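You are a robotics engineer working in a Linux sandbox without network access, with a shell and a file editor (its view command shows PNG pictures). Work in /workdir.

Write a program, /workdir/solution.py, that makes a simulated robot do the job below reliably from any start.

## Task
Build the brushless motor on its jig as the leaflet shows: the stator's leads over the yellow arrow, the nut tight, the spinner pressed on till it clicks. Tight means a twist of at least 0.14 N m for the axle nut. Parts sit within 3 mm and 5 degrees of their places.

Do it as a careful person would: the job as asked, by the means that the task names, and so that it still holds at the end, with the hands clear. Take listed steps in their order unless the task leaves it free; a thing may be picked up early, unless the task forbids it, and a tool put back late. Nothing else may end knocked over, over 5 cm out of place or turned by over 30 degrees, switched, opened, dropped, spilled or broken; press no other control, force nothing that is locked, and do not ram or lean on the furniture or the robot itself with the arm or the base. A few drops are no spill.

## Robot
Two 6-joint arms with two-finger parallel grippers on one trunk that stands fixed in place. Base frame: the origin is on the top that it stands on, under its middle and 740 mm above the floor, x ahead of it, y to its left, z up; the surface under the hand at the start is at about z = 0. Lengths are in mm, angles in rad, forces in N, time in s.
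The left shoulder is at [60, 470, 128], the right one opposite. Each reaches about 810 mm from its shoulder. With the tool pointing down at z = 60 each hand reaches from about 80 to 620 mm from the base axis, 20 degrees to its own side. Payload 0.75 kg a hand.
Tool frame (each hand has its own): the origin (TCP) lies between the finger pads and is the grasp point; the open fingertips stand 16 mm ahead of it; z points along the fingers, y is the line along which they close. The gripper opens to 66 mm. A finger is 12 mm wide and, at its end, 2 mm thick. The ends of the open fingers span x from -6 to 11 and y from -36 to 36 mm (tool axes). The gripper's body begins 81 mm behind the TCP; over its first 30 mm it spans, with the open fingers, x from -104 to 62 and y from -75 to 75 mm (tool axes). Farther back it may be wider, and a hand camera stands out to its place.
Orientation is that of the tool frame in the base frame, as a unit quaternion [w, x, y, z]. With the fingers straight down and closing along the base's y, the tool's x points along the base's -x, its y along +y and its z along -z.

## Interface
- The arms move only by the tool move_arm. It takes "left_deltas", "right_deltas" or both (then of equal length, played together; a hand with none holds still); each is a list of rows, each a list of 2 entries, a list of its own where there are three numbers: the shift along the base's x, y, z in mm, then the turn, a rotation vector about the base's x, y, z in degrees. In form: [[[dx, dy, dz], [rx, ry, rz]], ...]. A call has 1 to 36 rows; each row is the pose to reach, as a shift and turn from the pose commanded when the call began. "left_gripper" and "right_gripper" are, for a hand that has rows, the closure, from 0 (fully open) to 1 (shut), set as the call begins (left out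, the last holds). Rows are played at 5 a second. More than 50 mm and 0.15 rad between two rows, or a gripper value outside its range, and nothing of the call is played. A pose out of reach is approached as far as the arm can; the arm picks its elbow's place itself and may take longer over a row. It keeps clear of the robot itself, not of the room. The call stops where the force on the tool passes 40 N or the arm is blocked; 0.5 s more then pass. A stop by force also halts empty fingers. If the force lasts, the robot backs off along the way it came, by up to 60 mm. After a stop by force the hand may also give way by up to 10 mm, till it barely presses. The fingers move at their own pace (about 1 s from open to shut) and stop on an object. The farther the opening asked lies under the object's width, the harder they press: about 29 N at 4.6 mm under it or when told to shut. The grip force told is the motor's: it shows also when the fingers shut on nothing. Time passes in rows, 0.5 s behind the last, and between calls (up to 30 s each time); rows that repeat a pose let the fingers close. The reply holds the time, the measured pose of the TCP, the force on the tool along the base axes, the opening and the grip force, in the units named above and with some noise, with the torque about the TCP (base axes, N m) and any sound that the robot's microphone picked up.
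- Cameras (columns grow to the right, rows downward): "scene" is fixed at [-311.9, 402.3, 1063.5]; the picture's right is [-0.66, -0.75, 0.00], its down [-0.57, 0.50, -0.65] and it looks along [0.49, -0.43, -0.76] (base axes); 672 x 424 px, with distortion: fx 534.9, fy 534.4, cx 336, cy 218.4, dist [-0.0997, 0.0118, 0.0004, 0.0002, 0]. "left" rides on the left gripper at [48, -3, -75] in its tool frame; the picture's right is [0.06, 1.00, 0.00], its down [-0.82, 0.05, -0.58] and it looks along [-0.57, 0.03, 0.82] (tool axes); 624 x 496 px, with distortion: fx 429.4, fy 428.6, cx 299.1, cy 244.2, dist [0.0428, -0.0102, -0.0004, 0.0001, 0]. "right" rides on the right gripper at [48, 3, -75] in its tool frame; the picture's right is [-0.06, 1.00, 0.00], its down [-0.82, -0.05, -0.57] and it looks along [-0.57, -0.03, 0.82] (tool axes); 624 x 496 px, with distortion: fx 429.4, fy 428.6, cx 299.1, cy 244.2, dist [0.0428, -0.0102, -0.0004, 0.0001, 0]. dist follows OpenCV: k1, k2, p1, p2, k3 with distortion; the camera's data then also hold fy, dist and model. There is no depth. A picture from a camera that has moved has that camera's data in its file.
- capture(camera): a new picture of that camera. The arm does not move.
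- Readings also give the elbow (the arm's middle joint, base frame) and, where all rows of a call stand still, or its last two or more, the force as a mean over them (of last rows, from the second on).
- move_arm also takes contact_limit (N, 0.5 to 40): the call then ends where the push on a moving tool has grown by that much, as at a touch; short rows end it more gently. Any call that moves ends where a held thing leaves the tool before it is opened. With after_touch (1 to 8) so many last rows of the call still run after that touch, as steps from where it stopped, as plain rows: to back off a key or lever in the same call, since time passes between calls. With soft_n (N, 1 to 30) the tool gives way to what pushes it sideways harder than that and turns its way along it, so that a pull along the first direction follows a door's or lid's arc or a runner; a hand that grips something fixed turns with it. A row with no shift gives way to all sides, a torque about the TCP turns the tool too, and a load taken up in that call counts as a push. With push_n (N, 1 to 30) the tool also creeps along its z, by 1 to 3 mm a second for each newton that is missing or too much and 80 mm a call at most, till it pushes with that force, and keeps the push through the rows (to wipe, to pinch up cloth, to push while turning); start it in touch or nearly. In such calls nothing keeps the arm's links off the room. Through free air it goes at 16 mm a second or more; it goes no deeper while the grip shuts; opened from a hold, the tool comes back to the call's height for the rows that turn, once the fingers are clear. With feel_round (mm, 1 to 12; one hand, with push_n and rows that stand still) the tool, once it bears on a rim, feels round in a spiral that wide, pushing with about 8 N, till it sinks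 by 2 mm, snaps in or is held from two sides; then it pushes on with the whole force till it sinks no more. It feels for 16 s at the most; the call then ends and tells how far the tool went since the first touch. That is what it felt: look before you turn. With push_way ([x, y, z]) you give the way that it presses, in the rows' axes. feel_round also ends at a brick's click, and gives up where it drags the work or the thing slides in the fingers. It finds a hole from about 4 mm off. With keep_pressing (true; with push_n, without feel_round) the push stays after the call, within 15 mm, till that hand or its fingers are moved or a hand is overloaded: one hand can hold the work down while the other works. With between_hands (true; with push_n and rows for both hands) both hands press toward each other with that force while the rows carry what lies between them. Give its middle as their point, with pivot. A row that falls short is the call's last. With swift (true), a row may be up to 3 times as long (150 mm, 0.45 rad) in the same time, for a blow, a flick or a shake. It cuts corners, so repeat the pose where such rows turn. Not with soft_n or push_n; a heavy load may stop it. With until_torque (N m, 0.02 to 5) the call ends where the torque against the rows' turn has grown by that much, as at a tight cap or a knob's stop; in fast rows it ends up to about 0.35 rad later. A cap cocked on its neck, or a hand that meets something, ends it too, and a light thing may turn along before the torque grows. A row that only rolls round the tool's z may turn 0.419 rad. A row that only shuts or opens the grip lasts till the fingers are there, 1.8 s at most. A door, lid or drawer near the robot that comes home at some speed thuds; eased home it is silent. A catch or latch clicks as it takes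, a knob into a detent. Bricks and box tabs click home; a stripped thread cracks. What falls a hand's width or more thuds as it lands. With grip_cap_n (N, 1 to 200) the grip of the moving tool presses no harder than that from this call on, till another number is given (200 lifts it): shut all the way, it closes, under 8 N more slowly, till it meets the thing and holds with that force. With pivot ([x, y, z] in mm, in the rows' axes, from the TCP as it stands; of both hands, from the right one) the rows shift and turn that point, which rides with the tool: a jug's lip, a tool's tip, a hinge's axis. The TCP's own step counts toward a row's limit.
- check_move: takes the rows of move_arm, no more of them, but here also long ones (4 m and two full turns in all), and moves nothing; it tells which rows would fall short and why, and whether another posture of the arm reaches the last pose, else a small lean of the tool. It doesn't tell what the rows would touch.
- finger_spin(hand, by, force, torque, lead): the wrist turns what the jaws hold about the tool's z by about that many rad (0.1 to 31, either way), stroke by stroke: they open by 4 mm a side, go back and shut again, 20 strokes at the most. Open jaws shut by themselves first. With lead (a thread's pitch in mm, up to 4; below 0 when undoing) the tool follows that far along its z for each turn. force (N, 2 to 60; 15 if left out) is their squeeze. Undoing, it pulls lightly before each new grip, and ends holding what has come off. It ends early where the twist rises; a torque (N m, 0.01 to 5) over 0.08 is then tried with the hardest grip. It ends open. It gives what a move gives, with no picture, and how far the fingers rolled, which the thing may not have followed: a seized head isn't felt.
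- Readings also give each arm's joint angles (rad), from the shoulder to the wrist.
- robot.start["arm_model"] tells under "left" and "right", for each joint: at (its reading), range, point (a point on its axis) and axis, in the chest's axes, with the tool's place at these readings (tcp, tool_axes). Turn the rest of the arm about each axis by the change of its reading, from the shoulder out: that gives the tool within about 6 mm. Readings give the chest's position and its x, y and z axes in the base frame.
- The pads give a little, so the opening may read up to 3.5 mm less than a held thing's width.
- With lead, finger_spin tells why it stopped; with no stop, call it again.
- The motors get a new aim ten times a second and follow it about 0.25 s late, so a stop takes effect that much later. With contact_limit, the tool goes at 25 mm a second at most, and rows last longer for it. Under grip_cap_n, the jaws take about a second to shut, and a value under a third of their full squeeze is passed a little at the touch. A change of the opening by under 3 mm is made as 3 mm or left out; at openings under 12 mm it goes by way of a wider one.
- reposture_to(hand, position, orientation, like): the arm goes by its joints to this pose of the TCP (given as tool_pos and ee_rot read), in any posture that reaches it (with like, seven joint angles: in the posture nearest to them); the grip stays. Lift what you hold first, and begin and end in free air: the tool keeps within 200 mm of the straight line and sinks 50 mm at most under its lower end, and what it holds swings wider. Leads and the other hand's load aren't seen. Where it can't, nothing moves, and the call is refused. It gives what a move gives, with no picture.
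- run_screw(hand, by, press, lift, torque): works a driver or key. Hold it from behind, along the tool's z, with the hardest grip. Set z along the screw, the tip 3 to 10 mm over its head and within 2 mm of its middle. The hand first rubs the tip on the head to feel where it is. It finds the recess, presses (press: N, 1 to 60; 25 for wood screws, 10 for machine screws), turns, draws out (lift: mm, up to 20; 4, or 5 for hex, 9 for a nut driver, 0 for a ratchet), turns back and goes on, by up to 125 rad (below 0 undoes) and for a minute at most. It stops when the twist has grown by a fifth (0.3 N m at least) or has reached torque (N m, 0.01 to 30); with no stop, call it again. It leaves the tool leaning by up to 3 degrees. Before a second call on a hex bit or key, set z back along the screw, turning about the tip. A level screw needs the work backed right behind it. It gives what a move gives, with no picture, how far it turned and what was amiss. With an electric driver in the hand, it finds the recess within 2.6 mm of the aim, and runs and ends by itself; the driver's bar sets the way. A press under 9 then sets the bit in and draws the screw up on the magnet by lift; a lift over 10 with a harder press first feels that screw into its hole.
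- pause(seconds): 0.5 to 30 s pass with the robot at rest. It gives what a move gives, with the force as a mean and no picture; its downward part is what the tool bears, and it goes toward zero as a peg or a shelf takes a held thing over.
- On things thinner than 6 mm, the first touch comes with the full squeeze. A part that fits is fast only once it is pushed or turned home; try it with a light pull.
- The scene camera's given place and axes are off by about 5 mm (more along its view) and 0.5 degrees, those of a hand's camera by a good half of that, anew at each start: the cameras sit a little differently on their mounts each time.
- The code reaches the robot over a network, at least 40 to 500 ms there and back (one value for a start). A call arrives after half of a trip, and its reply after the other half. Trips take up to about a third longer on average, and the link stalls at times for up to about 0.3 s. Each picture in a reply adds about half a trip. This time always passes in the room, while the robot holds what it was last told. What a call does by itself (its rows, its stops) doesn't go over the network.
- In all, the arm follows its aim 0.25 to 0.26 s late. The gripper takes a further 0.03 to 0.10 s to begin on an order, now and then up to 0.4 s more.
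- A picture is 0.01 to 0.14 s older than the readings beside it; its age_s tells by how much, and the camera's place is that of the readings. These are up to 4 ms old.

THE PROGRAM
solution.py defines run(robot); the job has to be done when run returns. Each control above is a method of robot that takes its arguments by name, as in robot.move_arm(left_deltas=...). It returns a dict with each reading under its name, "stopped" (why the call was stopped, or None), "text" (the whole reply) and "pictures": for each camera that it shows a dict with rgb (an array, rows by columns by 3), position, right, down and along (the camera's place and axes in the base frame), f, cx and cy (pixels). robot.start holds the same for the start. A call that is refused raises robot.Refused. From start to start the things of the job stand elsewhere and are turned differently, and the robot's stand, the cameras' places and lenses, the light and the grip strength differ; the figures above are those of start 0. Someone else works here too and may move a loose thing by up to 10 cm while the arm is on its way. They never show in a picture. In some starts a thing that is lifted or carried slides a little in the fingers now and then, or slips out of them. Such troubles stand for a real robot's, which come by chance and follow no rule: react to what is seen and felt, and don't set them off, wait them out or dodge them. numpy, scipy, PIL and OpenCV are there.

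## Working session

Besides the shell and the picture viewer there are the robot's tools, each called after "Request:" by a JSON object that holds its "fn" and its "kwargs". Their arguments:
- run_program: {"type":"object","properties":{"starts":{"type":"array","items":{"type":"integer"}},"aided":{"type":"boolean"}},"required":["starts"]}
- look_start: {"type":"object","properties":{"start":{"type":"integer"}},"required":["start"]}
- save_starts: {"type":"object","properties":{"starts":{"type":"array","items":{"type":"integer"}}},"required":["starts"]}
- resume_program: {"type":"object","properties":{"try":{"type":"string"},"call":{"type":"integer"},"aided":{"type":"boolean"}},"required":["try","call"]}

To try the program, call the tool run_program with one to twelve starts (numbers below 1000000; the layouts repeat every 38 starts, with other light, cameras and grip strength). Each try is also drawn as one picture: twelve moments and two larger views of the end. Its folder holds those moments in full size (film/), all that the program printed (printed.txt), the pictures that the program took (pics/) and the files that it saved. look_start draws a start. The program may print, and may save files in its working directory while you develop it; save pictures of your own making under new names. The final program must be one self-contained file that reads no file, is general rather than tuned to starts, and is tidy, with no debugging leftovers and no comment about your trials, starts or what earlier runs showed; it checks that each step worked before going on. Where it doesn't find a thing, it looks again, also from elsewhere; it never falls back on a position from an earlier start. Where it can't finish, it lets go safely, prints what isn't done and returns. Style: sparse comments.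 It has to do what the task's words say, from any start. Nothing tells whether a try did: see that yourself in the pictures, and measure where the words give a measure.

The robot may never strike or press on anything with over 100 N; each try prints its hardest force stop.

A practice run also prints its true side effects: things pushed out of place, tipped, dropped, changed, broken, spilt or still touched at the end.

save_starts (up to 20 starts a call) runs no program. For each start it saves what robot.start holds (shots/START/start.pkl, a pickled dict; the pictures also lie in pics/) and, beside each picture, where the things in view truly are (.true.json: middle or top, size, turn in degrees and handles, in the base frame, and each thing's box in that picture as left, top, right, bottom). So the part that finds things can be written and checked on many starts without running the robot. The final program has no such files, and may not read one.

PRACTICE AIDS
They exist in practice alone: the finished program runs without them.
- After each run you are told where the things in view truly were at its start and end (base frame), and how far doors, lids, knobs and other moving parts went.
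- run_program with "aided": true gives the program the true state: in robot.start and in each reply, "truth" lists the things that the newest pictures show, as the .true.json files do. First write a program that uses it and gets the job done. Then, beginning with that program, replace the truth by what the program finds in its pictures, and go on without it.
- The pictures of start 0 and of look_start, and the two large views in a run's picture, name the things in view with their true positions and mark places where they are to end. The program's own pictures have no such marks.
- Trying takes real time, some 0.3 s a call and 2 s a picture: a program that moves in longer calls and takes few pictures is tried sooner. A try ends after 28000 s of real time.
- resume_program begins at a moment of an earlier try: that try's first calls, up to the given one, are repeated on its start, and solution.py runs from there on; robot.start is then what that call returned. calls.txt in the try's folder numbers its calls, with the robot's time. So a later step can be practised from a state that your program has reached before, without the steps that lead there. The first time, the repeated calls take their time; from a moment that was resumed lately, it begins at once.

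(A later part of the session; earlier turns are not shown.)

```bash
cd /workdir && cat src/10* src/20* src/30* src/40*
```

```text
"""Builds the brushless motor on its jig. Lengths are in mm, angles in rad."""
import contextlib
import copy
import functools
import itertools

import cv2
import numpy as np
from scipy.ndimage import gaussian_filter1d
from scipy.optimize import least_squares
from scipy.spatial.transform import Rotation

X, Y, Z = np.eye(3)
DOWN = np.diag([-1.0, 1.0, -1.0])


class Lost(Exception):
    """Something is missing that the job cannot do without."""


class Trouble(Exception):
    """A step did not work out."""


# ---------------------------------------------------------------- geometry

def rot(vector):
    return cv2.Rodrigues(np.asarray(vector, float))[0]


def rotvec(R):
    return Rotation.from_matrix(R).as_rotvec()


def pose(R=None, t=(0, 0, 0)):
    T = np.eye(4)
    T[:3, 3] = t
    if R is not None:
        T[:3, :3] = R
    return T


def shift(t):
    return pose(None, t)


def inv(T):
    return pose(T[:3, :3].T, -T[:3, :3].T @ T[:3, 3])


def apply(T, points):
    return np.asarray(points, float) @ T[:3, :3].T + T[:3, 3]


def nudged(T, step):
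    return T @ pose(rot(step[3:]), step[:3])


def offset(A, B):
    """The step that takes pose A to pose B, in A's axes."""
    D = inv(A) @ B
    return np.r_[D[:3, 3], rotvec(D[:3, :3])]


def norm(v):
    return np.linalg.norm(v, axis=-1)


def unit(v):
    return v / np.maximum(norm(v), 1e-9)[..., None]


def heading(angle):
    angle = np.asarray(angle, float)
    return np.stack([np.cos(angle), np.sin(angle), 0 * angle], -1)


def azimuth(v):
    return np.arctan2(v[1], v[0])


def wrap(angle):
    return (angle + np.pi) % (2 * np.pi) - np.pi


def swing(a, b):
    """The smallest rotation that takes direction a to direction b."""
    axis = np.cross(a, b)
    return rot(unit(axis) * np.arctan2(norm(axis), np.dot(a, b)))


def tilt(T):
    return np.arccos(np.clip(T[2, 2], -1, 1))


def slant(tools):
    return np.arccos(np.clip(-tools[..., 2, 2], -1, 1))


def orthonormal(M):
    u, _, vt = np.linalg.svd(M)
    return u @ vt


def lattice(low, high, step):
    axes = [np.linspace(a, b, int(np.ceil((b - a) / step)) + 1) for a, b in zip(low, high)]
    return np.stack(np.meshgrid(*axes), -1).reshape(-1, 3)


def facing(yaw, lean=0.0):
    """Tool axes: the camera looks toward yaw; the fingers lean that way from straight down."""
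    return rot(Z * yaw) @ rot(-Y * lean) @ DOWN


# ---------------------------------------------------------------- pictures and edge fitting

BLUE = np.array([-0.5, -0.5, 1.0])
DARK = np.array([-0.4, -0.4, -0.4])
WHITE = np.array([0.0, 0.0, 1.0])
WOOD = np.array([1.0, 0.0, -1.0])
RED = np.array([1.0, -1.5, 0.5])
BRASS = np.array([0.3, 0.5, -1.3])
COPPER = np.array([1.0, -0.6, -0.4])
ANY = np.zeros(3)
TINT = 1.35 * np.eye(3) - 0.3  # Makes a change of hue count for more than one of brightness.


class Picture:
    def __init__(self, data):
        self.rgb = np.asarray(data["rgb"], np.float32)
        self.size = np.array(self.rgb.shape[1::-1])
        self.focal = np.array([data["f"], data.get("fy", data["f"])])
        self.centre = np.array([data["cx"], data["cy"]])
        self.dist = np.array(data.get("dist", np.zeros(5)), float)
        axes = np.column_stack([data["right"], data["down"], data["along"]])
        self.told = pose(orthonormal(axes), data["position"])
        self.pose = self.told
        self.free = np.pad(np.ones(self.size[::-1] - 2, np.float32), 1)
        self.slope_maps = {}

    @property
    def eye(self):
        return self.pose[:3, 3]

    def lens(self, P):
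        depth = np.maximum(P[..., 2], 1e-3)
        x, y = np.clip(P[..., 0] / depth, -1.5, 1.5), np.clip(P[..., 1] / depth, -1.5, 1.5)
        k1, k2, p1, p2, k3 = self.dist
        r = x * x + y * y
        gain = 1 + r * (k1 + r * (k2 + r * k3))
        return self.centre + self.focal * np.stack(
            [x * gain + 2 * p1 * x * y + p2 * (r + 2 * x * x),
             y * gain + p1 * (r + 2 * y * y) + 2 * p2 * x * y], -1)

    def project(self, points, T=np.eye(4)):
        return self.lens(apply(inv(self.pose) @ T, points))

    def at_height(self, pixels, z):
        K = np.array([[self.focal[0], 0, self.centre[0]], [0, self.focal[1], self.centre[1]], [0, 0, 1]])
        flat = cv2.undistortPoints(np.asarray(pixels, float).reshape(-1, 1, 2), K, self.dist)[:, 0]
        rays = np.c_[flat, np.ones(len(flat))] @ self.pose[:3, :3].T
        return self.eye + rays * ((z - self.eye[2]) / np.minimum(rays[:, 2], -1e-3))[:, None]

    def shows(self, pixels):
        return sample(self.free, pixels) > 0.99

    def hide(self, pixels, margin=3):
        hull = cv2.convexHull(np.round(pixels).astype(np.int32).reshape(-1, 2))
        cv2.fillConvexPoly(self.free, hull, 0)
        cv2.polylines(self.free, [hull], True, 0, 2 * margin)

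    def without(self, T, radius, low, high):
        """This picture with a cylinder hidden."""
        view = copy.copy(self)
        view.free = self.free.copy()
        view.hide(self.project(np.concatenate([arc(radius, z, 16, ANY)[:, 0] for z in (low, high)]), T))
        return view

    def reduced(self, factor):
        view = copy.copy(self)
        view.size, view.slope_maps = self.size // factor, {}
        width, height = view.size * factor
        view.rgb, view.free = (cv2.resize(image[:height, :width], view.size, interpolation=cv2.INTER_AREA)
                               for image in (self.rgb, self.free))
        view.focal, view.centre = self.focal / factor, (self.centre + 0.5) / factor - 0.5
        return view

    def slopes(self, colour):
        """The gradient of a colour at each pixel, as a complex number."""
        key = tuple(colour)
        if key not in self.slope_maps:
            if any(key):
                smooth = cv2.GaussianBlur(self.rgb @ np.float32(colour), (0, 0), 1.3)
                down, right = np.gradient(smooth)
                self.slope_maps[key] = np.complex64(right + 1j * down)
            else:
                maps = np.array([self.slopes(c) for c in (DARK, 1.5 * BLUE)])
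                self.slope_maps[key] = np.where(abs(maps[0]) > abs(maps[1]), *maps)
        return self.slope_maps[key]


def sample(image, pixels):
    flat = np.asarray(pixels, np.float32).reshape(-1, 2)
    rows = np.zeros((-(-max(len(flat), 1) // 1024) * 1024, 2), np.float32)
    rows[:len(flat)] = flat
    values = cv2.remap(image, rows.reshape(-1, 1024, 2), None, cv2.INTER_LINEAR)
    return values.reshape(len(rows), -1)[:len(flat)].reshape(np.shape(pixels)[:-1] + image.shape[2:])


# A rim is an array of edge points, each with its place, its tangent, the way out of the
# thing, and the colour weights that are higher inside than outside.

def rim(points, along, out, colour):
    return np.stack(np.broadcast_arrays(points, along, out, colour), 1).astype(float)


def line(a, b, count, out, colour):
    a, b = np.asarray(a, float), np.asarray(b, float)
    return rim(a + (b - a) * (np.arange(count)[:, None] + 0.5) / count, unit(b - a), out, colour)


def arc(radius, z, count, colour, start=0.0, end=2 * np.pi, centre=(0, 0, 0)):
    out = heading(start + (end - start) * (np.arange(count) + 0.5) / count)
    return rim(out * radius + Z * z + centre, np.cross(Z, out), out, colour)


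def bore(radius, z, count, colour):
    return arc(radius, z, count, colour) * np.array([1, 1, -1, 1])[:, None]


def turned_away(edges, eye, limit=0.0):
    return edges[(unit(eye - edges[:, 0]) * edges[:, 2]).sum(1) < limit]


def flanks(radius, low, high, count, colour, eye):
    """The two straight sides of an upright cylinder's outline."""
    if norm(eye[:2]) < radius + 0.25 * abs(eye[2] - high):
        return np.zeros((0, 4, 3))
    outs = heading(azimuth(eye) + np.array([-1, 1]) * np.arccos(radius / norm(eye[:2])))
    return np.concatenate([line(o * radius + Z * low, o * radius + Z * high, count, o, colour) for o in outs])


def outline(profile, colour, eye, spacing=2.0):
    """The outline of a convex turned shape, given as (radius, z) from its foot up."""
    corners = np.array(profile, float)
    faces = unit(np.diff(corners, axis=0))[:, ::-1] * [1, -1]
    faces = np.concatenate([[[0, -1]], faces, [[0, 1]]])
    edges = []
    for (r, z), below, above in zip(corners, faces, faces[1:]):
        ring = arc(r, z, int(2 * np.pi * r / spacing), colour)
        normals = [ring[:, 2] * face[0] + Z * face[1] for face in (below, above)]
        fronts = [((eye - ring[:, 0]) * n).sum(1) > 0 for n in normals]
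        ring[:, 2] = unit(sum(normals))
        edges.append(ring[fronts[0] != fronts[1]])
    for a, b, face in zip(corners, corners[1:], faces[1:]):
        cosine = (face @ a - face[1] * eye[2]) / (face[0] * norm(eye[:2]) + 1e-9)
        length = norm(b - a) * norm(np.cross(unit(eye), Z))
        if abs(cosine) < 0.97 and length > spacing:
            for o in heading(azimuth(eye) + np.array([-1, 1]) * np.arccos(cosine)):
                edges.append(line(o * a[0] + Z * a[1], o * b[0] + Z * b[1], int(length / spacing),
                                  o * face[0] + Z * face[1], colour))
    return np.concatenate(edges)


def behind(points, eye, radius, low, high):
    """Which points an upright cylinder round the origin hides."""
    rays = eye - points
    steps = (np.linspace(low, high, 12)[:, None] - points[:, 2]) / np.maximum(rays[:, 2], 1e-3)
    passed = points[:, :2] + steps[..., None] * rays[:, :2]
    return ((norm(passed) < radius) & (steps > 1e-3)).any(0)


def drawn(picture, T, edges):
    """Edge points in the picture, with their tangents and outward normals."""
    at, ahead, outside = picture.project(edges[:, 0] + 0.1 * np.array([0 * edges[:, 1], edges[:, 1], edges[:, 2]]), T)
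    tangent = unit(ahead - at)
    normal = tangent[:, ::-1] * [-1, 1]
    return at, tangent, normal * np.where(((outside - at) * normal).sum(1) < 0, -1, 1)[:, None]


def agreement(picture, T, edges, shifts):
    """How well edges agree with the picture's, from 0 to 1, when moved by each of some level shifts."""
    at, _, normal = drawn(picture, T, edges)
    moves = np.float32([picture.project(edges[:, 0], shift(way) @ T) - at for way in (X, Y)])
    u, v = (np.clip(np.float32(shifts) @ moves[..., k] + np.float32(at[:, k] + 0.5), 0, picture.size[k] - 1)
            .astype(int) for k in (0, 1))
    index, total = v * picture.size[0] + u, 0
    for colour in np.unique(edges[:, 3], axis=0):
        same = (edges[:, 3] == colour).all(1)
        slope = picture.slopes(colour).take(index[:, same]) * np.complex64(normal[same] @ [-1, 1j])
        strength = np.maximum((slope.real if colour.any() else abs(slope.real)) - abs(slope.imag), 0)
        total += (picture.free.take(index[:, same]) * strength / (strength + 4)).sum(1)
    return total / max(len(edges), 1) + np.zeros(len(shifts))


def best_shift(picture, shape, T, span):
    """Slides a shape sideways by up to span mm; gives the best agreement and the pose for it."""
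    step = max(0.6, 2 * norm(picture.eye - T[:3, 3]) / picture.focal[0])
    shifts = lattice((-span, -span, 0), (span, span, 0), step)
    scores = agreement(picture, T, shape(apply(inv(T), picture.eye)), shifts[:, :2])
    return scores.max(), shift(shifts[scores.argmax()]) @ T


def find_edges(picture, T, edges, reach):
    """Looks across each edge point for the picture's edge, up to reach pixels away."""
    colour = edges[:, 3]
    at, tangent, normal = drawn(picture, T, edges)
    steps = np.arange(-reach - 2, reach + 2.1, 0.5)
    across = at[:, None] + normal[:, None] * steps[:, None]
    profile = sum(sample(picture.rgb, across + k * tangent[:, None]) for k in (-1, 0, 1)) / 3
    slope = -2 * gaussian_filter1d(profile, 1.6, axis=1, order=1)
    strength = np.where(colour.any(1)[:, None], (slope * colour[:, None]).sum(2), norm(slope @ TINT))
    seen = picture.shows(across)
    strength = np.where(seen, strength, 0)
    best = np.argmax((strength * (1 - 0.4 * (steps / (reach + 2)) ** 2))[:, 4:-4], 1) + 4
    before, peak, after = (strength[np.arange(len(at)), best + k] for k in (-1, 0, 1))
    fine = np.clip(0.5 * (before - after) / np.minimum(before - 2 * peak + after, -1e-6), -1, 1)
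    found = at + normal * (steps[best] + 0.5 * fine)[:, None]
    sharp = (peak > 2.5) & (peak > 0.97 * np.maximum(before, after)) & (np.minimum(before, after) > 0)
    visible = seen[:, len(steps) // 2 - 4:len(steps) // 2 + 5].all(1)
    return found, normal, sharp & visible, visible


class Fit:
    """The pose near a guess at which a shape's edges lie on those in the pictures.

    Blur makes things look a little larger or smaller, so the edges may also move outward together.
    """

    def __init__(self, pictures, shape, guess, slack, reaches=(8, 5, 3, 2, 2), start=None):
        prior = np.diag(1 / np.r_[slack, 0.35] ** 2)
        T = guess if start is None else start
        for reach in reaches:
            rows, misses, self.visible = [np.zeros((0, 7))], [np.zeros(0)], 0
            for picture in pictures:
                edges = shape(apply(inv(T), picture.eye))
                found, normal, good, visible = find_edges(picture, T, edges, reach)
                points, normal = edges[good, 0], normal[good]
                at = picture.project(points, T)
                moves = ((picture.project(points + 0.01 * np.eye(3)[:, None], T) - at) * normal).sum(2).T * 100
                rows.append(np.c_[moves, np.cross(points, moves), np.ones(len(at))])
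                misses.append(((at - found[good]) * normal).sum(1))
                self.visible += visible.sum()
            A, miss = np.concatenate(rows), np.concatenate(misses)
            drift, step = np.r_[offset(guess, T), 0], np.zeros(7)
            for scale in np.geomspace(reach, max(0.45, reach / 5), 6):
                weight = 1 / (1 + ((miss + A @ step) / scale) ** 2) / 0.7 ** 2
                info = A.T @ (A * weight[:, None])
                step = -np.linalg.solve(info + prior, A.T @ (weight * miss) + prior @ drift)
            T = nudged(T, step[:6])
        self.pose, self.slack = T, slack
        self.info = info[:6, :6] - np.outer(info[:6, 6], info[6, :6]) / (info[6, 6] + prior[6, 6])
        self.hits = int((abs(miss + A @ step) < max(1.0, 140 / norm(pictures[0].eye - T[:3, 3]))).sum())
        self.quality, self.score = self.hits / max(self.visible, 1), self.hits / (self.visible + 20)


def best_fit(fits):
    return max(fits, key=lambda fit: fit.score)


def highest(candidates):
    return max(candidates, key=lambda candidate: candidate[0])

# ---------------------------------------------------------------- the jig
# Its frame stands on the table under the axle; the yellow arrow points along -x.

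JIG_TOP, MOUNT_TOP, BOSS_TOP, AXLE_TOP = 20.0, 25.4, 43.0, 86.0


def jig_plate():
    edges = []
    for angle in np.arange(4) * np.pi / 2:
        edges.append(arc(23.9, MOUNT_TOP, 12, BLUE, angle - 0.5, angle + 0.5))
        u, v = heading(angle + np.pi / 4), heading(angle + 3 * np.pi / 4)
        for side in (v, -v):
            edge = side * 5.56 + Z * 24.4
            edges.append(line(u * 27 + edge, u * 39 + edge, 6, side, BLUE))
        edges.append(line(u * 41.86 - 3 * v + Z * 24.4, u * 41.86 + 3 * v + Z * 24.4, 4, u, BLUE))
        edges.append(arc(3.37, 26.0, 10, -BLUE, centre=u * 36.33))
    for s in (-1, 1):
        edges.append(line((50 * s, -54, JIG_TOP), (50 * s, 54, JIG_TOP), 20, X * s, DARK))
        edges.append(line((-44, 60 * s, JIG_TOP), (44, 60 * s, JIG_TOP), 20, Y * s, DARK))
    return np.concatenate(edges)


def jig_arrow():
    edges = [line((-33.7, -1, JIG_TOP), (-33.7, 1, JIG_TOP), 2, X, -BLUE)]
    for s in (-1, 1):
        edges.append(line((-34.7, 1.9 * s, JIG_TOP), (-39, 1.9 * s, JIG_TOP), 3, Y * s, -BLUE))
        edges.append(line((-41.25, 3.42 * s, JIG_TOP), (-44.45, 0.85 * s, JIG_TOP), 3, Y * s - X, -BLUE))
    return np.concatenate(edges)


JIG_PLATE, JIG_ARROW = jig_plate(), jig_arrow()


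def jig_shape(stack=()):
    """The jig's edges that show past the cylinders (radius, low, high) stacked on it."""
    def shape(eye):
        edges = turned_away(JIG_PLATE, eye, 0.15)
        if not stack:
            edges = np.concatenate([edges, JIG_ARROW])
        for radius, low, high in [(9.8, MOUNT_TOP, BOSS_TOP), (5, BOSS_TOP, AXLE_TOP), *stack]:
            edges = edges[~behind(edges[:, 0], eye, radius + 1, low, high)]
        extra = [] if stack else [flanks(9.8, 28, 38, 5, -BLUE, eye)]
        bare = max([50] + [high + 8 for _, _, high in stack])
        if bare < 72:
            extra.append(flanks(4.93, bare, 76, int(76 - bare) // 3, ANY, eye))
        return np.concatenate([edges, *extra])
    return shape


def spot_jig(picture, near, span, yaws, scales=(0.92, 1.0, 1.08)):
    """Finds the blue cross round a place; gives the jig's rough pose and how well it matched."""
    blue = picture.rgb @ BLUE / (picture.rgb.mean(2) + 20)
    grid = np.arange(-span - 60, span + 61, 1.5)
    ground = np.stack(np.broadcast_arrays(near[0] + grid[:, None], near[1] + grid, MOUNT_TOP), -1)
    plan = sample((blue > 0.22).astype(np.float32), picture.project(ground))
    a, b = np.meshgrid(*[np.arange(-54, 55, 1.5)] * 2, indexing="ij")
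    best = (0.0, np.eye(4))
    for scale in scales:
        for yaw in yaws:
            c, s = np.cos(yaw + np.pi / 4) / scale, np.sin(yaw + np.pi / 4) / scale
            u, v = abs(a * c + b * s), abs(b * c - a * s)
            r = np.hypot(u, v)
            cross = ((r < 24) | (np.maximum(u, v) < 42) & (np.minimum(u, v) < 5.5)) & (r > 10)
            match = cv2.matchTemplate(plan, cross.astype(np.float32), cv2.TM_CCOEFF_NORMED)
            i, j = np.unravel_index(match.argmax(), match.shape)
            if match[i, j] > best[0]:
                middle = picture.eye + (ground[i + 36, j + 36] - picture.eye) / scale
                best = (match[i, j], pose(rot(Z * yaw), middle - Z * MOUNT_TOP))
    return best[1], best[0]



# ---------------------------------------------------------------- the parts
# A part's frame lies in the middle of its foot, with z along its bore.

def stator_coils():
    ends, sides = [], []
    for angle in (np.arange(12) + 0.5) * np.pi / 6:
        u, v = heading(angle), heading(angle + np.pi / 2)
        ends.append(line(u * 20.9 - 2 * v + Z * 17.7, u * 20.9 + 2 * v + Z * 17.7, 2, u, COPPER))
        ends.append(line(u * 13.75 - 2 * v + Z * 18, u * 13.75 + 2 * v + Z * 18, 2, -u, COPPER))
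        for side in (v, -v):
            edge = side * 3.44 + Z * 17.7
            sides.append(line(u * 16 + edge, u * 19 + edge, 2, side, COPPER))
    return np.concatenate(ends), np.concatenate(sides)


COIL_ENDS, COIL_SIDES = stator_coils()
LEADS = np.concatenate([line((26, 5.77, 2.66), (35, 5.77, 2.66), 8, Y, BLUE),
                        line((26, -5.77, 2.66), (35, -5.77, 2.66), 8, -Y, RED)])


def leads_shape(eye):
    return LEADS[~behind(LEADS[:, 0], eye, 23.5, 0, 18)]


def stator_shape(eye):
    return np.concatenate([COIL_ENDS, turned_away(COIL_SIDES, eye), leads_shape(eye)])


def bearing_shape(eye):
    return np.concatenate([arc(11.23, 8, 36, RED), bore(7.48, 8, 24, RED)])


def spacer_shape(eye):
    return np.concatenate([outline([(8, 0), (8, 8.6)], BRASS, eye, 1.5),
                           turned_away(bore(5.2, 8.6, 20, BRASS), eye)])


def bell_shape(eye):
    ring = arc(28.24, 19.2, 48, BLUE)
    return np.concatenate([ring[~behind(ring[:, 0], eye, 18, 19.2, 41)], bore(8.31, 41, 24, ANY),
                           turned_away(arc(16.47, 41, 36, ANY), eye, 0.05), flanks(16.47, 27, 38, 4, ANY, eye)])


def collar_shape(eye):
    return np.concatenate([outline([(11.02, 3.3), (11.02, 10)], RED, eye),
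                           turned_away(bore(5.31, 10, 20, RED), eye)])


def nut_shape(eye):
    return outline([(12.03, 0), (12.03, 12.5)], DARK, eye)


SPINNER_PROFILE = [(19.8, 0), (19.5, 18.5), (18.1, 29.5), (13.3, 41.2), (6, 48.7), (0.5, 51.3)]


def spinner_shape(eye):
    edges = outline(SPINNER_PROFILE, ANY, eye, 2.5)
    return np.concatenate([edges, arc(16.8, 0, 36, DARK)]) if eye[2] < -25 else edges


class Part:
    """waist is the width that the fingers grip, tips how far over its foot they end, seat its foot's height."""

    def __init__(self, name, shape, radius, height, waist, tips, seat):
        self.name, self.shape, self.radius, self.height = name, shape, radius, height
        self.waist, self.tips, self.seat = waist, tips, seat
        self.middle = Z * height / 2
        self.bulk, self.profile = [(radius, 0, height)], [(radius, 0), (radius, height)]

    def breadth(self, grasp):
        return self.height if abs(grasp[2, 1]) > 0.7 else self.waist

    def resting(self, R):
        """The pose with these axes that has its lowest point at z = 0 and its middle over the origin."""
        depth = max(r * norm(R[2, :2]) - (z - self.height / 2) * R[2, 2] for r, z in self.profile)
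        return pose(R, Z * depth) @ shift(-self.middle)


STATOR = Part("stator", stator_shape, 23.5, 18, 46, 6.5, 25.4)
LOWER_BEARING = Part("lower bearing", bearing_shape, 13, 8, 26, 2.5, 43)
SPACER = Part("spacer", spacer_shape, 8, 9, 16, 2.5, 51)
UPPER_BEARING = Part("upper bearing", bearing_shape, 13, 8, 26, 2.5, 60)
BELL = Part("rotor bell", bell_shape, 28.3, 41, 33, 25, 29.4)
COLLAR = Part("collar", collar_shape, 11, 10, 22, 4.2, 68.4)
NUT = Part("nut", nut_shape, 12.2, 13, 24, 3, 79)
SPINNER = Part("spinner", spinner_shape, 19.8, 51.3, 39, 7, 65)
BELL.bulk = [(28.3, 0, 20), (16.5, 20, 41)]
SPINNER.profile = SPINNER_PROFILE
PARTS = [STATOR, LOWER_BEARING, SPACER, UPPER_BEARING, BELL, COLLAR, NUT, SPINNER]


def turned(T, part, angle):
    """A part's pose after a turn about the vertical through its middle."""
    middle = apply(T, part.middle)
    return pose(rot(Z * angle), middle) @ shift(-middle) @ T


def spun(T, count=24):
    return np.array([T @ pose(rot(Z * 2 * np.pi * k / count)) for k in range(count)])


def lead_signal(picture, T):
    """How plainly the blue, yellow and red leads show where a stator at T has them."""
    along, across, lead = np.meshgrid([27, 29.5, 32, 34.5, 36.5], [-1.5, 0, 1.5], [3.85, 0, -3.85])
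    pixels = picture.project(np.stack([along, across + lead, 0 * along + 3.5], -1), T)
    blue, yellow, red = np.moveaxis(sample(picture.rgb, pixels), 2, 0)
    signal = np.minimum((blue - yellow) @ BLUE, (red - yellow) @ RED) / (yellow.mean(-1) + 20)
    return np.sort(signal * picture.shows(pixels).all(-1), 1)[:, -2].max()


def by_leads(pictures, T, doubt=0.3):
    """Which of the twelve like turns of a stator its leads show; T itself unless another is plainly better."""
    poses = spun(T, 12)
    signals = np.array([max(lead_signal(picture, S) for picture in pictures) for S in poses])
    return poses[signals.argmax()] if signals.max() > signals[0] + doubt else T


def leeway(part, T, sideways, rise, lean):
    """How far a fit may stray from T, in the part's axes."""
    if part in (NUT, COLLAR, SPACER):
        lean = min(lean, 0.015)  # Their outlines do not tell a lean.
    return [*norm(T[:3, :3].T * [sideways, sideways, rise]), lean, lean, 0.15 if part is STATOR else 1e-3]


def recognise(picture, part, T, span, rise, lean):
    """The best fit of a part within span mm sideways of T; its height and lean may be about so far off."""
    slack = leeway(part, T, 4, rise, lean)
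    angles = {STATOR: (0, 0.17, -0.17), SPINNER: (0, 0.15, -0.15)}.get(part, [0])

    def best(kept, guesses):
        slid = [best_shift(picture, part.shape, turned(S, part, angle), span)[1] for S in guesses for angle in angles]
        return best_fit(Fit([picture], part.shape, S, slack, (7, 5, 3, 2, 2)) for S in [kept, *slid])

    fit = best(T, [T])
    if fit.quality < 0.8 and slack[3] > 0.02:
        fit = best(fit.pose, [nudged(T, [0, 0, 0, *heading(angle) * 1.2 * lean]) for angle in np.arange(6) * np.pi / 3])
    if part is STATOR:
        return Fit([picture], part.shape, by_leads([picture], fit.pose), slack, (3, 2, 2))
    fit.pose = pose(swing(T[:3, 2], fit.pose[:3, 2]) @ T[:3, :3], fit.pose[:3, 3])
    return fit
```

```bash
cd /workdir && cat src/50* src/60*
```

```text
# ---------------------------------------------------------------- an arm

JOINTS = [0, 1, 3, 4, 5, 6]
DEAD_BAND = np.array([3.5, 11, 10, 3.5, 4.5, 6]) / 1000
# Joint offsets, sag, the camera's seat (shift, turn) and the shoulder's seat (shift, tilt).
FLAWS = np.array([0.05] * 6 + [0.02] * 6 + [1, 1, 1] + [0.006] * 3 + [15, 15, 3, 0.003, 0.003])


class Chain:
    def __init__(self, start, side):
        model, chest = start["arm_model"][side], np.array(start["chest position"])
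        self.rest = np.array(model["at"])[JOINTS]
        self.low, self.high = np.array(model["range"])[JOINTS].T
        self.high[0] = 1.39  # Turned farther inward, the arm would meet the trunk.
        self.points = np.array(model["point"])[JOINTS] + chest
        self.axes = unit(np.array(model["axis"])[JOINTS])
        self.tip = pose(orthonormal(np.array(model["tool_axes"]).T), model["tcp"] + chest)
        self.shoulder = self.points[1]
        straight, J = self.solve(np.r_[self.rest[:3], 0, 0, 0])
        self.signs = np.sign((straight[:3, :3].T @ J[3:])[[2, 1, 2], [3, 4, 5]])

    def solve(self, q):
        """The tool's pose and Jacobian."""
        R, t, axes, points = np.eye(3), np.zeros(3), [], []
        for axis, point, turn in zip(self.axes, self.points, q - self.rest):
            axes.append(R @ axis)
            points.append(R @ point + t)
            R = R @ rot(axis * turn)
            t = points[-1] - R @ point
        T = pose(R, t) @ self.tip
        return T, np.r_[np.cross(axes, T[:3, 3] - points).T, np.array(axes).T]

    def forward(self, q):
        return self.solve(q)[0]

    def refine(self, T, q):
        for _ in range(8):
            now, J = self.solve(q)
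            miss = np.r_[T[:3, 3] - now[:3, 3], rotvec(T[:3, :3] @ now[:3, :3].T)]
            step = np.linalg.lstsq(J, miss, rcond=1e-6)[0]
            q = q + step / max(1, abs(step).max() / 0.3)
            if abs(step).max() < 1e-4:
                break
        return q

    def inverse(self, T):
        """Joints for a pose, with the elbow up and the wrist bent down; None if out of reach."""
        elbow, wrist = self.points[2], self.points[4]
        upper, fore = norm(elbow - self.shoulder), norm(wrist - elbow)
        goal = apply(T @ inv(self.tip), wrist) - self.shoulder
        if not 130 < norm(goal) < upper + fore - 7 or self.off_base(T) < 180:
            return None

        def angles(v):
            d = norm(v)
            lift = np.arcsin(v[2] / d) + np.arccos((upper ** 2 + d * d - fore ** 2) / (2 * upper * d))
            bend = np.arccos((upper ** 2 + fore ** 2 - d * d) / (2 * upper * fore))
            return np.array([azimuth(v) * self.axes[0, 2], -lift, -bend])

        q = self.rest.copy()
        q[:3] += angles(goal) - angles(wrist - self.shoulder)
        q[0] = wrap(q[0])
        q[3:] = 0
        R = self.forward(q)[:3, :3].T @ T[:3, :3]
        q[3:] = np.arctan2(R[1, 2], R[0, 2]), np.arccos(np.clip(R[2, 2], -1, 1)), np.arctan2(R[2, 1], -R[2, 0])
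        q[3:] *= self.signs
        if (q < self.low + 0.05).any() or (q > self.high - 0.05).any() or not self.tucked_in(q, 8):
            return None
        return q

    def tucked_in(self, q, margin=0):
        """Whether the elbow keeps off any wall beside or behind the arm."""
        turns = q - self.rest
        elbow = rot(self.axes[0] * turns[0]) @ rot(self.axes[1] * turns[1]) @ (self.points[2] - self.shoulder)
        return elbow[1] * np.sign(self.shoulder[1]) < 70 - margin and elbow[0] > margin - 180

    def off_base(self, T):
        return norm(apply(T, -Z * 90) - self.shoulder + Z * 78)

    def strain(self, q):
        """A cost that grows as the wrist straightens, and is infinite where no room is left for corrections."""
        if (q is None or q[4] < 0.3 or q[2] < 0.65 or (q < self.low + 0.13).any() or (q > self.high - 0.09).any()
                or self.off_base(self.forward(q)) < 190):
            return np.inf
        return 10 * max(0, 0.75 - q[4]) ** 2


def finger_shape(width):
    edges = []
    for s in (-1, 1):
        y = s * (width / 2 + 0.1)
        edges += [line((7.2, y, 16), (0.1, y, 16), 6, -s * Y, DARK),
                  line((-1.73, y, 14), (-9.75, y, -34), 14, -s * Y - X, DARK),
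                  line((9.03, y + 2.05 * s, 14.5), (11.78, y + 6.67 * s, 2), 10, X + Z, DARK)]
    return lambda eye: np.concatenate(edges)


class Hand:
    """One arm. Its poses are true ones: the readings corrected by what its camera saw of the jig."""

    def __init__(self, robot, side):
        self.robot, self.side = robot, side
        self.chain = Chain(robot.start, side)
        self.bias, self.first, self.pairs, self.sounds = np.zeros(3), np.eye(3), [], ""
        self.note(robot.start)
        self.first = self.read[:3, :3]
        # The hand starts out told to point straight down, and sags a little from there.
        sag = rotvec(DOWN @ self.first.T) * (slant(self.read) < 0.05)
        self.aim = self.q + DEAD_BAND * (np.linalg.pinv(self.chain.solve(self.q)[1][3:5] * DEAD_BAND) @ sag[:2])
        self.lag = np.array([-DEAD_BAND, DEAD_BAND])
        self.mount = inv(self.read) @ Picture(robot.start["pictures"][side]).told
        self.seat = self.mount
        self.flaws = np.zeros(len(FLAWS))
        self.sights = []
        self.part = self.held = None

    def note(self, reply):
        self.reply = reply
        w, *xyz = reply[self.side + "_ee_rot"]
        self.read = pose(Rotation.from_quat([*xyz, w]).as_matrix(), reply[self.side + "_tool_pos"])
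        unbiased = shift(self.bias - self.read[:3, :3] @ self.first.T @ self.bias) @ self.read
        self.q = self.chain.refine(unbiased, np.array(reply[self.side + "_joint angles"])[JOINTS])
        self.width = reply[self.side + "_width"]
        self.force = np.array(reply[self.side + "_wrist_force"])
        self.moment = reply[self.side + "_moment"][2]
        self.sounds += str(reply.get("heard", ""))

    def camera(self, q, flaws=None):
        f = self.flaws if flaws is None else flaws
        load = -self.chain.solve(q)[1][2] / 400
        base = pose(rot([f[21], f[22], 0]), f[18:21])
        return base @ self.chain.forward(q + f[:6] + f[6:12] * load) @ nudged(self.seat, f[12:18])

    def tool(self, q=None):
        return self.camera(self.q if q is None else q) @ inv(self.seat)

    def joints(self, T):
        read = T
        for _ in range(3):
            q = self.chain.inverse(read)
            if q is None:
                return None
            read = T @ inv(self.tool(q)) @ self.chain.forward(q)
        return self.chain.inverse(read)

    def look(self):
        picture = Picture(self.robot.capture(camera=self.side)["pictures"][self.side])
        tool = picture.told @ inv(self.mount)
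        # The camera's and the tool's readings differ by a constant shift.
        self.pairs.append(np.c_[np.eye(3) - self.read[:3, :3] @ self.first.T, tool[:3, 3] - self.read[:3, 3]])
        rows = np.concatenate(self.pairs + [0.3 * np.eye(3, 4)])
        self.bias = np.linalg.lstsq(rows[:, :3], rows[:, 3], rcond=None)[0]
        self.q = picture.q = self.chain.refine(tool, self.q)
        picture.pose = self.camera(picture.q)
        corners = np.array([[8.7, 0, 16], [-1.4, 0, 16], [8.7, 1.5, 16], [-12.5, 0, -50], [20, 20, -35],
                            [20, 70, -35], [-12.5, 70, -50]]) + Y * self.width / 2
        for s in (-1, 1):
            picture.hide(picture.lens(apply(inv(self.seat), corners * [1, s, 1])))
        return picture

    def find_fingers(self, pictures):
        """Learns where the camera really sits from where it sees the open fingers."""
        views = [copy.copy(picture) for picture in pictures]
        for view in views:
            view.pose, view.free = np.eye(4), np.ones_like(view.free)
        fits = [Fit(views, finger_shape(66), inv(self.mount), [3, 3, 4, 0.007, 0.007, 0.007], (14, 8, 4, 2, 2),
                    inv(self.mount) @ shift([x, y, 0])) for x in (-3, 3) for y in (-4, 0, 4)]
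        best = best_fit(fits)
        if best.quality > 0.6:
            self.seat = inv(best.pose)
        return best.quality > 0.6

    def learn(self, picture=None, jig=None, fit=None):
        """Works out the arm's flaws, with a new sight of the jig if there is one."""
        if picture:
            play = np.diag([0.25] * 3 + [0.0012] * 3) ** 2
            spread = 4 * np.linalg.inv(fit.info + 1e-6 * np.eye(6)) + play
            weight = np.linalg.inv(np.linalg.cholesky(spread))
            self.sights.append((picture.q, inv(picture.pose) @ fit.pose, jig, weight))

        def misses(z):
            seen = [weight @ offset(T, inv(self.camera(q, z * FLAWS)) @ jig) for q, T, jig, weight in self.sights]
            return np.concatenate([z, *seen])

        self.flaws = FLAWS * least_squares(misses, self.flaws / FLAWS, method="lm", ftol=1e-4, xtol=1e-4).x

    def rows(self, aims):
        start, turn, rows = self.chain.forward(self.aim), np.zeros(3), []
        for T in map(self.chain.forward, aims):
            short = rotvec(T[:3, :3] @ start[:3, :3].T)
            turn = min((short, short - 2 * np.pi * unit(short)), key=lambda v: norm(v - turn))
            rows.append([(T[:3, 3] - start[:3, 3]).round(3).tolist(), np.degrees(turn).round(4).tolist()])
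        return rows

    def allowed(self, path):
        """Whether the robot can follow a path of joint poses without meeting itself."""
        picks = np.unique(np.linspace(0, len(path) - 1, 30).round().astype(int))
        try:
            reply = self.robot.check_move(**{self.side + "_deltas": self.rows(np.array(path)[picks])})
        except self.robot.Refused:
            return False
        return not any("fall short" in key for key in reply)

    def play(self, aims, **options):
        """Sends joint aims as rows; tells whether they were all played."""
        self.note(self.robot.move_arm(**{self.side + "_deltas": self.rows(aims)}, **options))
        done = not self.reply["stopped"] and not any("out of reach" in key for key in self.reply)
        self.aim = np.array(aims[-1] if done else self.q)
        if self.part and (self.width < self.part.waist - 8 or "left the tool" in str(self.reply["stopped"])):
            part, self.part = self.part, None
            raise Trouble(f"the {part.name} slipped out of the hand")
        return done

    def roll(self, end, **options):
        """Turns the last joint alone."""
        angles = np.linspace(self.aim[5], end, int(abs(end - self.aim[5]) / 0.13) + 2)[1:]
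        aims = [np.r_[self.aim[:5], angle] for angle in angles]
        return all(self.play(aims[first:first + 36], **options) for first in range(0, len(aims), 36))

    def grip(self, width, **options):
        self.play([self.aim] * 2, **{self.side + "_gripper": float(np.clip(1 - width / 66, 0, 1))}, **options)

    def between(self, a, b, step=28):
        """Joint poses that lead from one to another in rows of allowed length."""
        poses = [self.chain.forward(a + (b - a) * k / 4) for k in range(5)]
        moves = np.array([offset(A, B) for A, B in zip(poses, poses[1:])])
        count = int(4 * max(norm(moves[:, :3]).max() / step, norm(moves[:, 3:]).max() / 0.1)) + 1
        return [a + (b - a) * k / count for k in range(1, count + 1)]

    def straight(self, A, B, step=6):
        """Joint poses along a straight line; None if part of it is out of reach."""
        move = offset(A, B)
        count = int(max(norm(move[:3]) / step, norm(move[3:]) / 0.05)) + 1
        path = [self.joints(nudged(A, move * k / count)) for k in range(1, count + 1)]
        if any(q is None for q in path) or abs(np.diff([path[0], *path], axis=0)).max() > 0.3:
            return None
        return path

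    def slide(self, T, step=6, **options):
        path = self.straight(self.tool(), T, step)
        if path is None or abs(path[0] - self.q).max() > 0.3:
            return False
        return self.follow(path, **options)

    def follow(self, path, **options):
        """Goes through joint poses, leading each joint by the lag that its friction causes."""
        path = np.array([self.q, *path])
        ways = np.clip(np.diff(path, axis=0) / 0.001, -1, 1)
        aims = path[1:] + self.lag.mean(0) + ways * (self.lag[1] - self.lag[0]) / 2
        for first in range(0, len(aims), 30):
            if not self.play(aims[first:first + 30], **options):
                return False
        for j in np.flatnonzero((abs(ways[-1]) == 1) & (abs(path[-1] - path[-5:][0]) > 0.006)):
            self.lag[:, j] += 0.6 * (self.aim[j] - self.q[j] - self.lag[int(ways[-1, j] > 0), j])
        return True

    def settle(self, T, sideways=0.5, upright=1.0, angle=0.015, point=(0, 0, 0), tries=14):
        """Nudges the sticking joints till the tool, or a point on it, is where T puts it."""
        scale = np.array([sideways, sideways, upright, angle, angle, 1.5 * angle])
        for _ in range(tries):
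            now = self.tool()
            miss = np.r_[apply(T, point) - apply(now, point), rotvec(T[:3, :3] @ now[:3, :3].T)] / scale
            if max(norm(miss[:2]), abs(miss[2]), norm(miss[3:5]), abs(miss[5])) < 1:
                return True
            J = self.chain.solve(self.q)[1]
            J[:3] += np.cross(J[3:].T, now[:3, :3] @ point).T
            step = cheapest_step(J / scale[:, None], miss)
            step /= max(1, abs(step).max() / 0.03)
            way, before = (step > 0).astype(int), self.q
            lead = np.where(step == 0, np.clip(self.aim - before, *(self.lag + [[1], [-1]] * DEAD_BAND * 0.6)),
                            self.lag[way, range(6)])
            if not self.play([before + step + lead]) or norm(self.force) > 17:
                return False
            for j in np.flatnonzero(step):
                change = self.aim[j] - self.q[j] - self.lag[way[j], j]
                if abs(self.q[j] - before[j]) < 0.001:
                    change = np.sign(step[j]) * max(0.001, 0.2 * DEAD_BAND[j], 0.6 * abs(step[j]))
                else:
                    change *= 0.6
                self.lag[way[j], j] += change
                self.lag[1 - way[j], j] += 0.4 * change
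            half = np.clip((self.lag[1] - self.lag[0]) / 2, 0.6 * DEAD_BAND, 1.6 * DEAD_BAND)
            self.lag = self.lag.mean(0) + [-half, half]
        return False


def cheapest_step(J, miss):
    """The joint step that best removes a miss, moving few joints, as each lands with some scatter."""
    best = (np.inf, None)
    for choice in range(1, 64):
        used = (choice >> np.arange(6)) % 2 == 1
        step = np.zeros(6)
        step[used] = np.linalg.lstsq(J[:, used], miss, rcond=None)[0]
        scatter = np.where(abs(step) > 0.003, 0.0015, 0.0025) * used
        cost = ((miss - J @ step) ** 2).sum() + ((J * scatter) ** 2).sum()
        if cost < best[0]:
            best = (cost, step)
    return best[1]



# ---------------------------------------------------------------- keeping clear

RIGHT_SHOULDER = np.array([60, -470])
BOARD_TOP, BOARD_HALF = 12.0, np.array([90, 95])
# The pegs on the two boards, as (x, y, radius, top).
STATOR_PEGS = [(-55, -55, 7, 26), (50, -55, 7, 26), (50, 40, 5, 26), (-35, 40, 16.5, 16.5), (-35, 40, 9, 27)]
ROTOR_PEGS = [(-45, -55, 5, 25), (50, -55, 3.5, 17)]


class Solid:
    """A box, or a cylinder along z, between two corners in some frame."""

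    def __init__(self, T, low, high, turned=False):
        low, high = np.array(low, float), np.array(high, float)
        self.into, self.half, self.turned = inv(T @ shift((low + high) / 2)), (high - low) / 2, turned

    def cover(self, picture):
        """Hides this solid in a picture."""
        points = lattice(-self.half, self.half, max(20, self.half.max() / 6))
        if self.turned:
            points[:, :2] *= np.minimum(1, self.half[0] / (norm(points[:, :2]) + 1e-9))[:, None]
        seen = apply(inv(self.into @ picture.pose), points)
        if (seen[:, 2] > 10).any():
            picture.hide(picture.lens(seen[seen[:, 2] > 10]))

    def distance(self, points):
        local = abs(apply(self.into, points))
        gaps = local - self.half
        if self.turned:
            gaps = np.stack([norm(local[..., :2]) - self.half[0], gaps[..., 2]], -1)
        return norm(np.maximum(gaps, 0)) + np.minimum(gaps.max(-1), 0)


def cylinder(T, radius, low, high):
    return Solid(T, (-radius, -radius, low), (radius, radius, high), True)


def part_solids(part, T):
    leads = [Solid(T, (20, -6, 0), (44, 6, 5))] if part is STATOR else []
    return [cylinder(T, *size) for size in part.bulk] + leads


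@functools.lru_cache
def gripper_balls(width):
    """Balls (x, y, z, radius) that cover the gripper, in the tool's frame."""
    balls = []
    for depth in (0, 3, 7, 12, 18, 25, 33, 42, 52, 63, 74):
        front, thick = 8.7 + 0.22 * depth + max(0, depth - 40) * 0.7, 1.8 + 0.37 * min(depth, 55)
        points = lattice((-1.4 - 0.167 * depth, 0, 0), (front, thick, 0), 5 + depth / 5)
        for s in (-1, 1):
            balls.append(np.c_[(points + [0, width / 2, 16 - depth]) * [1, s, 1], np.full(len(points), depth / 25)])
    for low, high, step in [((-22, -72, -108), (29, 72, -84), 19), ((32, -12, -93), (60, 12, -70), 14),
                            ((-103, -24, -152), (-20, 24, -103), 25)]:
        points = lattice(low, high, step)
        balls.append(np.c_[points, np.full(len(points), 8)])
    balls.append([[0, 0, z, 48] for z in (-150, -180, -210)])
    return np.concatenate(balls)


def load_balls(part, held):
    rings = [arc(r, z, 12, ANY)[:, 0] for r in (part.radius, part.radius / 2) for z in (0, part.height / 2)]
    points = np.concatenate(rings + [[Z * part.height]] + ([[X * 33, X * 44]] if part is STATOR else []))
    return np.c_[apply(held, points), np.zeros(len(points))]


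class Room:
    """What stands about, as lists of solids under names."""

    def __init__(self):
        base = np.eye(4)
        self.tops = {}
        self.solids = {
            "table": [Solid(base, (-2000, -2000, -100), (2000, 2000, 0))],
            "robot": [cylinder(base, 60, 0, 600)]
            + [cylinder(shift([60, y, 0]), r, 0, z) for y in (-470, 470) for r, z in ((105, 22), (65, 150))]}

    def set_jig(self, T, stack):
        self.tops["jig"] = (T, (50, 60), JIG_TOP + 2)
        self.solids["jig"] = [Solid(T, (-50, -60, 0), (50, 60, JIG_TOP)), cylinder(T, 42, 0, 26)]
        self.solids["axle"] = [cylinder(T, *size) for size in [(9.8, 20, BOSS_TOP), (5, 20, AXLE_TOP), *stack]]
        if stack:
            self.solids["axle"].append(Solid(T, (-44, -6, STATOR.seat), (-20, 6, STATOR.seat + 5)))

    def set_leaflet(self, T):
        self.solids["leaflet"] = [Solid(T, (-3, -212, -4), (12, 212, 300)),
                                  Solid(T @ inv(LEAFLET_LEAN), (90, -212, 0), (195, 212, 130))]

    def set_walls(self, front, right):
        self.solids["walls"] = [Solid(np.eye(4), (-2000, -2000, 0), (2000, right, 2000)),
                                Solid(np.eye(4), (front, -2000, 0), (2000, 2000, 2000))]

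    def add_board(self, T):
        self.tops[len(self.tops)] = (T, BOARD_HALF, BOARD_TOP)
        self.solids.setdefault("boards", []).append(Solid(T, (*-BOARD_HALF, 0), (*BOARD_HALF, BOARD_TOP)))
        self.solids.setdefault("rails", []).append(Solid(T, (-90, 87, 0), (90, 95, 34)))

    def add_pegs(self, T, pegs):
        self.solids.setdefault("pegs", []).extend(cylinder(T @ shift([x, y, 0]), r, 0, z) for x, y, r, z in pegs)

    def cover(self, picture, names):
        for name in names:
            for solid in self.solids.get(name, []):
                solid.cover(picture)

    def ground(self, points, margin=0):
        """The height of what lies under points; NaN within a margin of a step."""
        heights = np.zeros(np.shape(points)[:-1])
        for T, half, top in self.tops.values():
            outside = (abs(apply(inv(T), points)[..., :2]) - half).max(-1)
            heights += np.where(abs(outside) < margin, np.nan, top * (outside < 0))
        return heights

    def gaps(self, poses, balls, skip=()):
        """The gap to each solid at each pose."""
        poses = np.reshape(poses, (-1, 4, 4))
        points = balls[:, :3] @ poses[:, :3, :3].transpose(0, 2, 1) + poses[:, None, :3, 3]
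        solids = [solid for name, group in self.solids.items() if name not in skip for solid in group]
        return np.array([(solid.distance(points) - balls[:, 3]).min(1) for solid in solids]).T

    def crowding(self, poses, balls, skip=(), room=8):
        """A cost for each pose that grows as things come near, and is infinite where they touch."""
        gaps = self.gaps(poses, balls, skip)
        return np.where(gaps.min(1) < 0.3, np.inf, (np.maximum(1 - gaps / room, 0) ** 2).sum(1))
```

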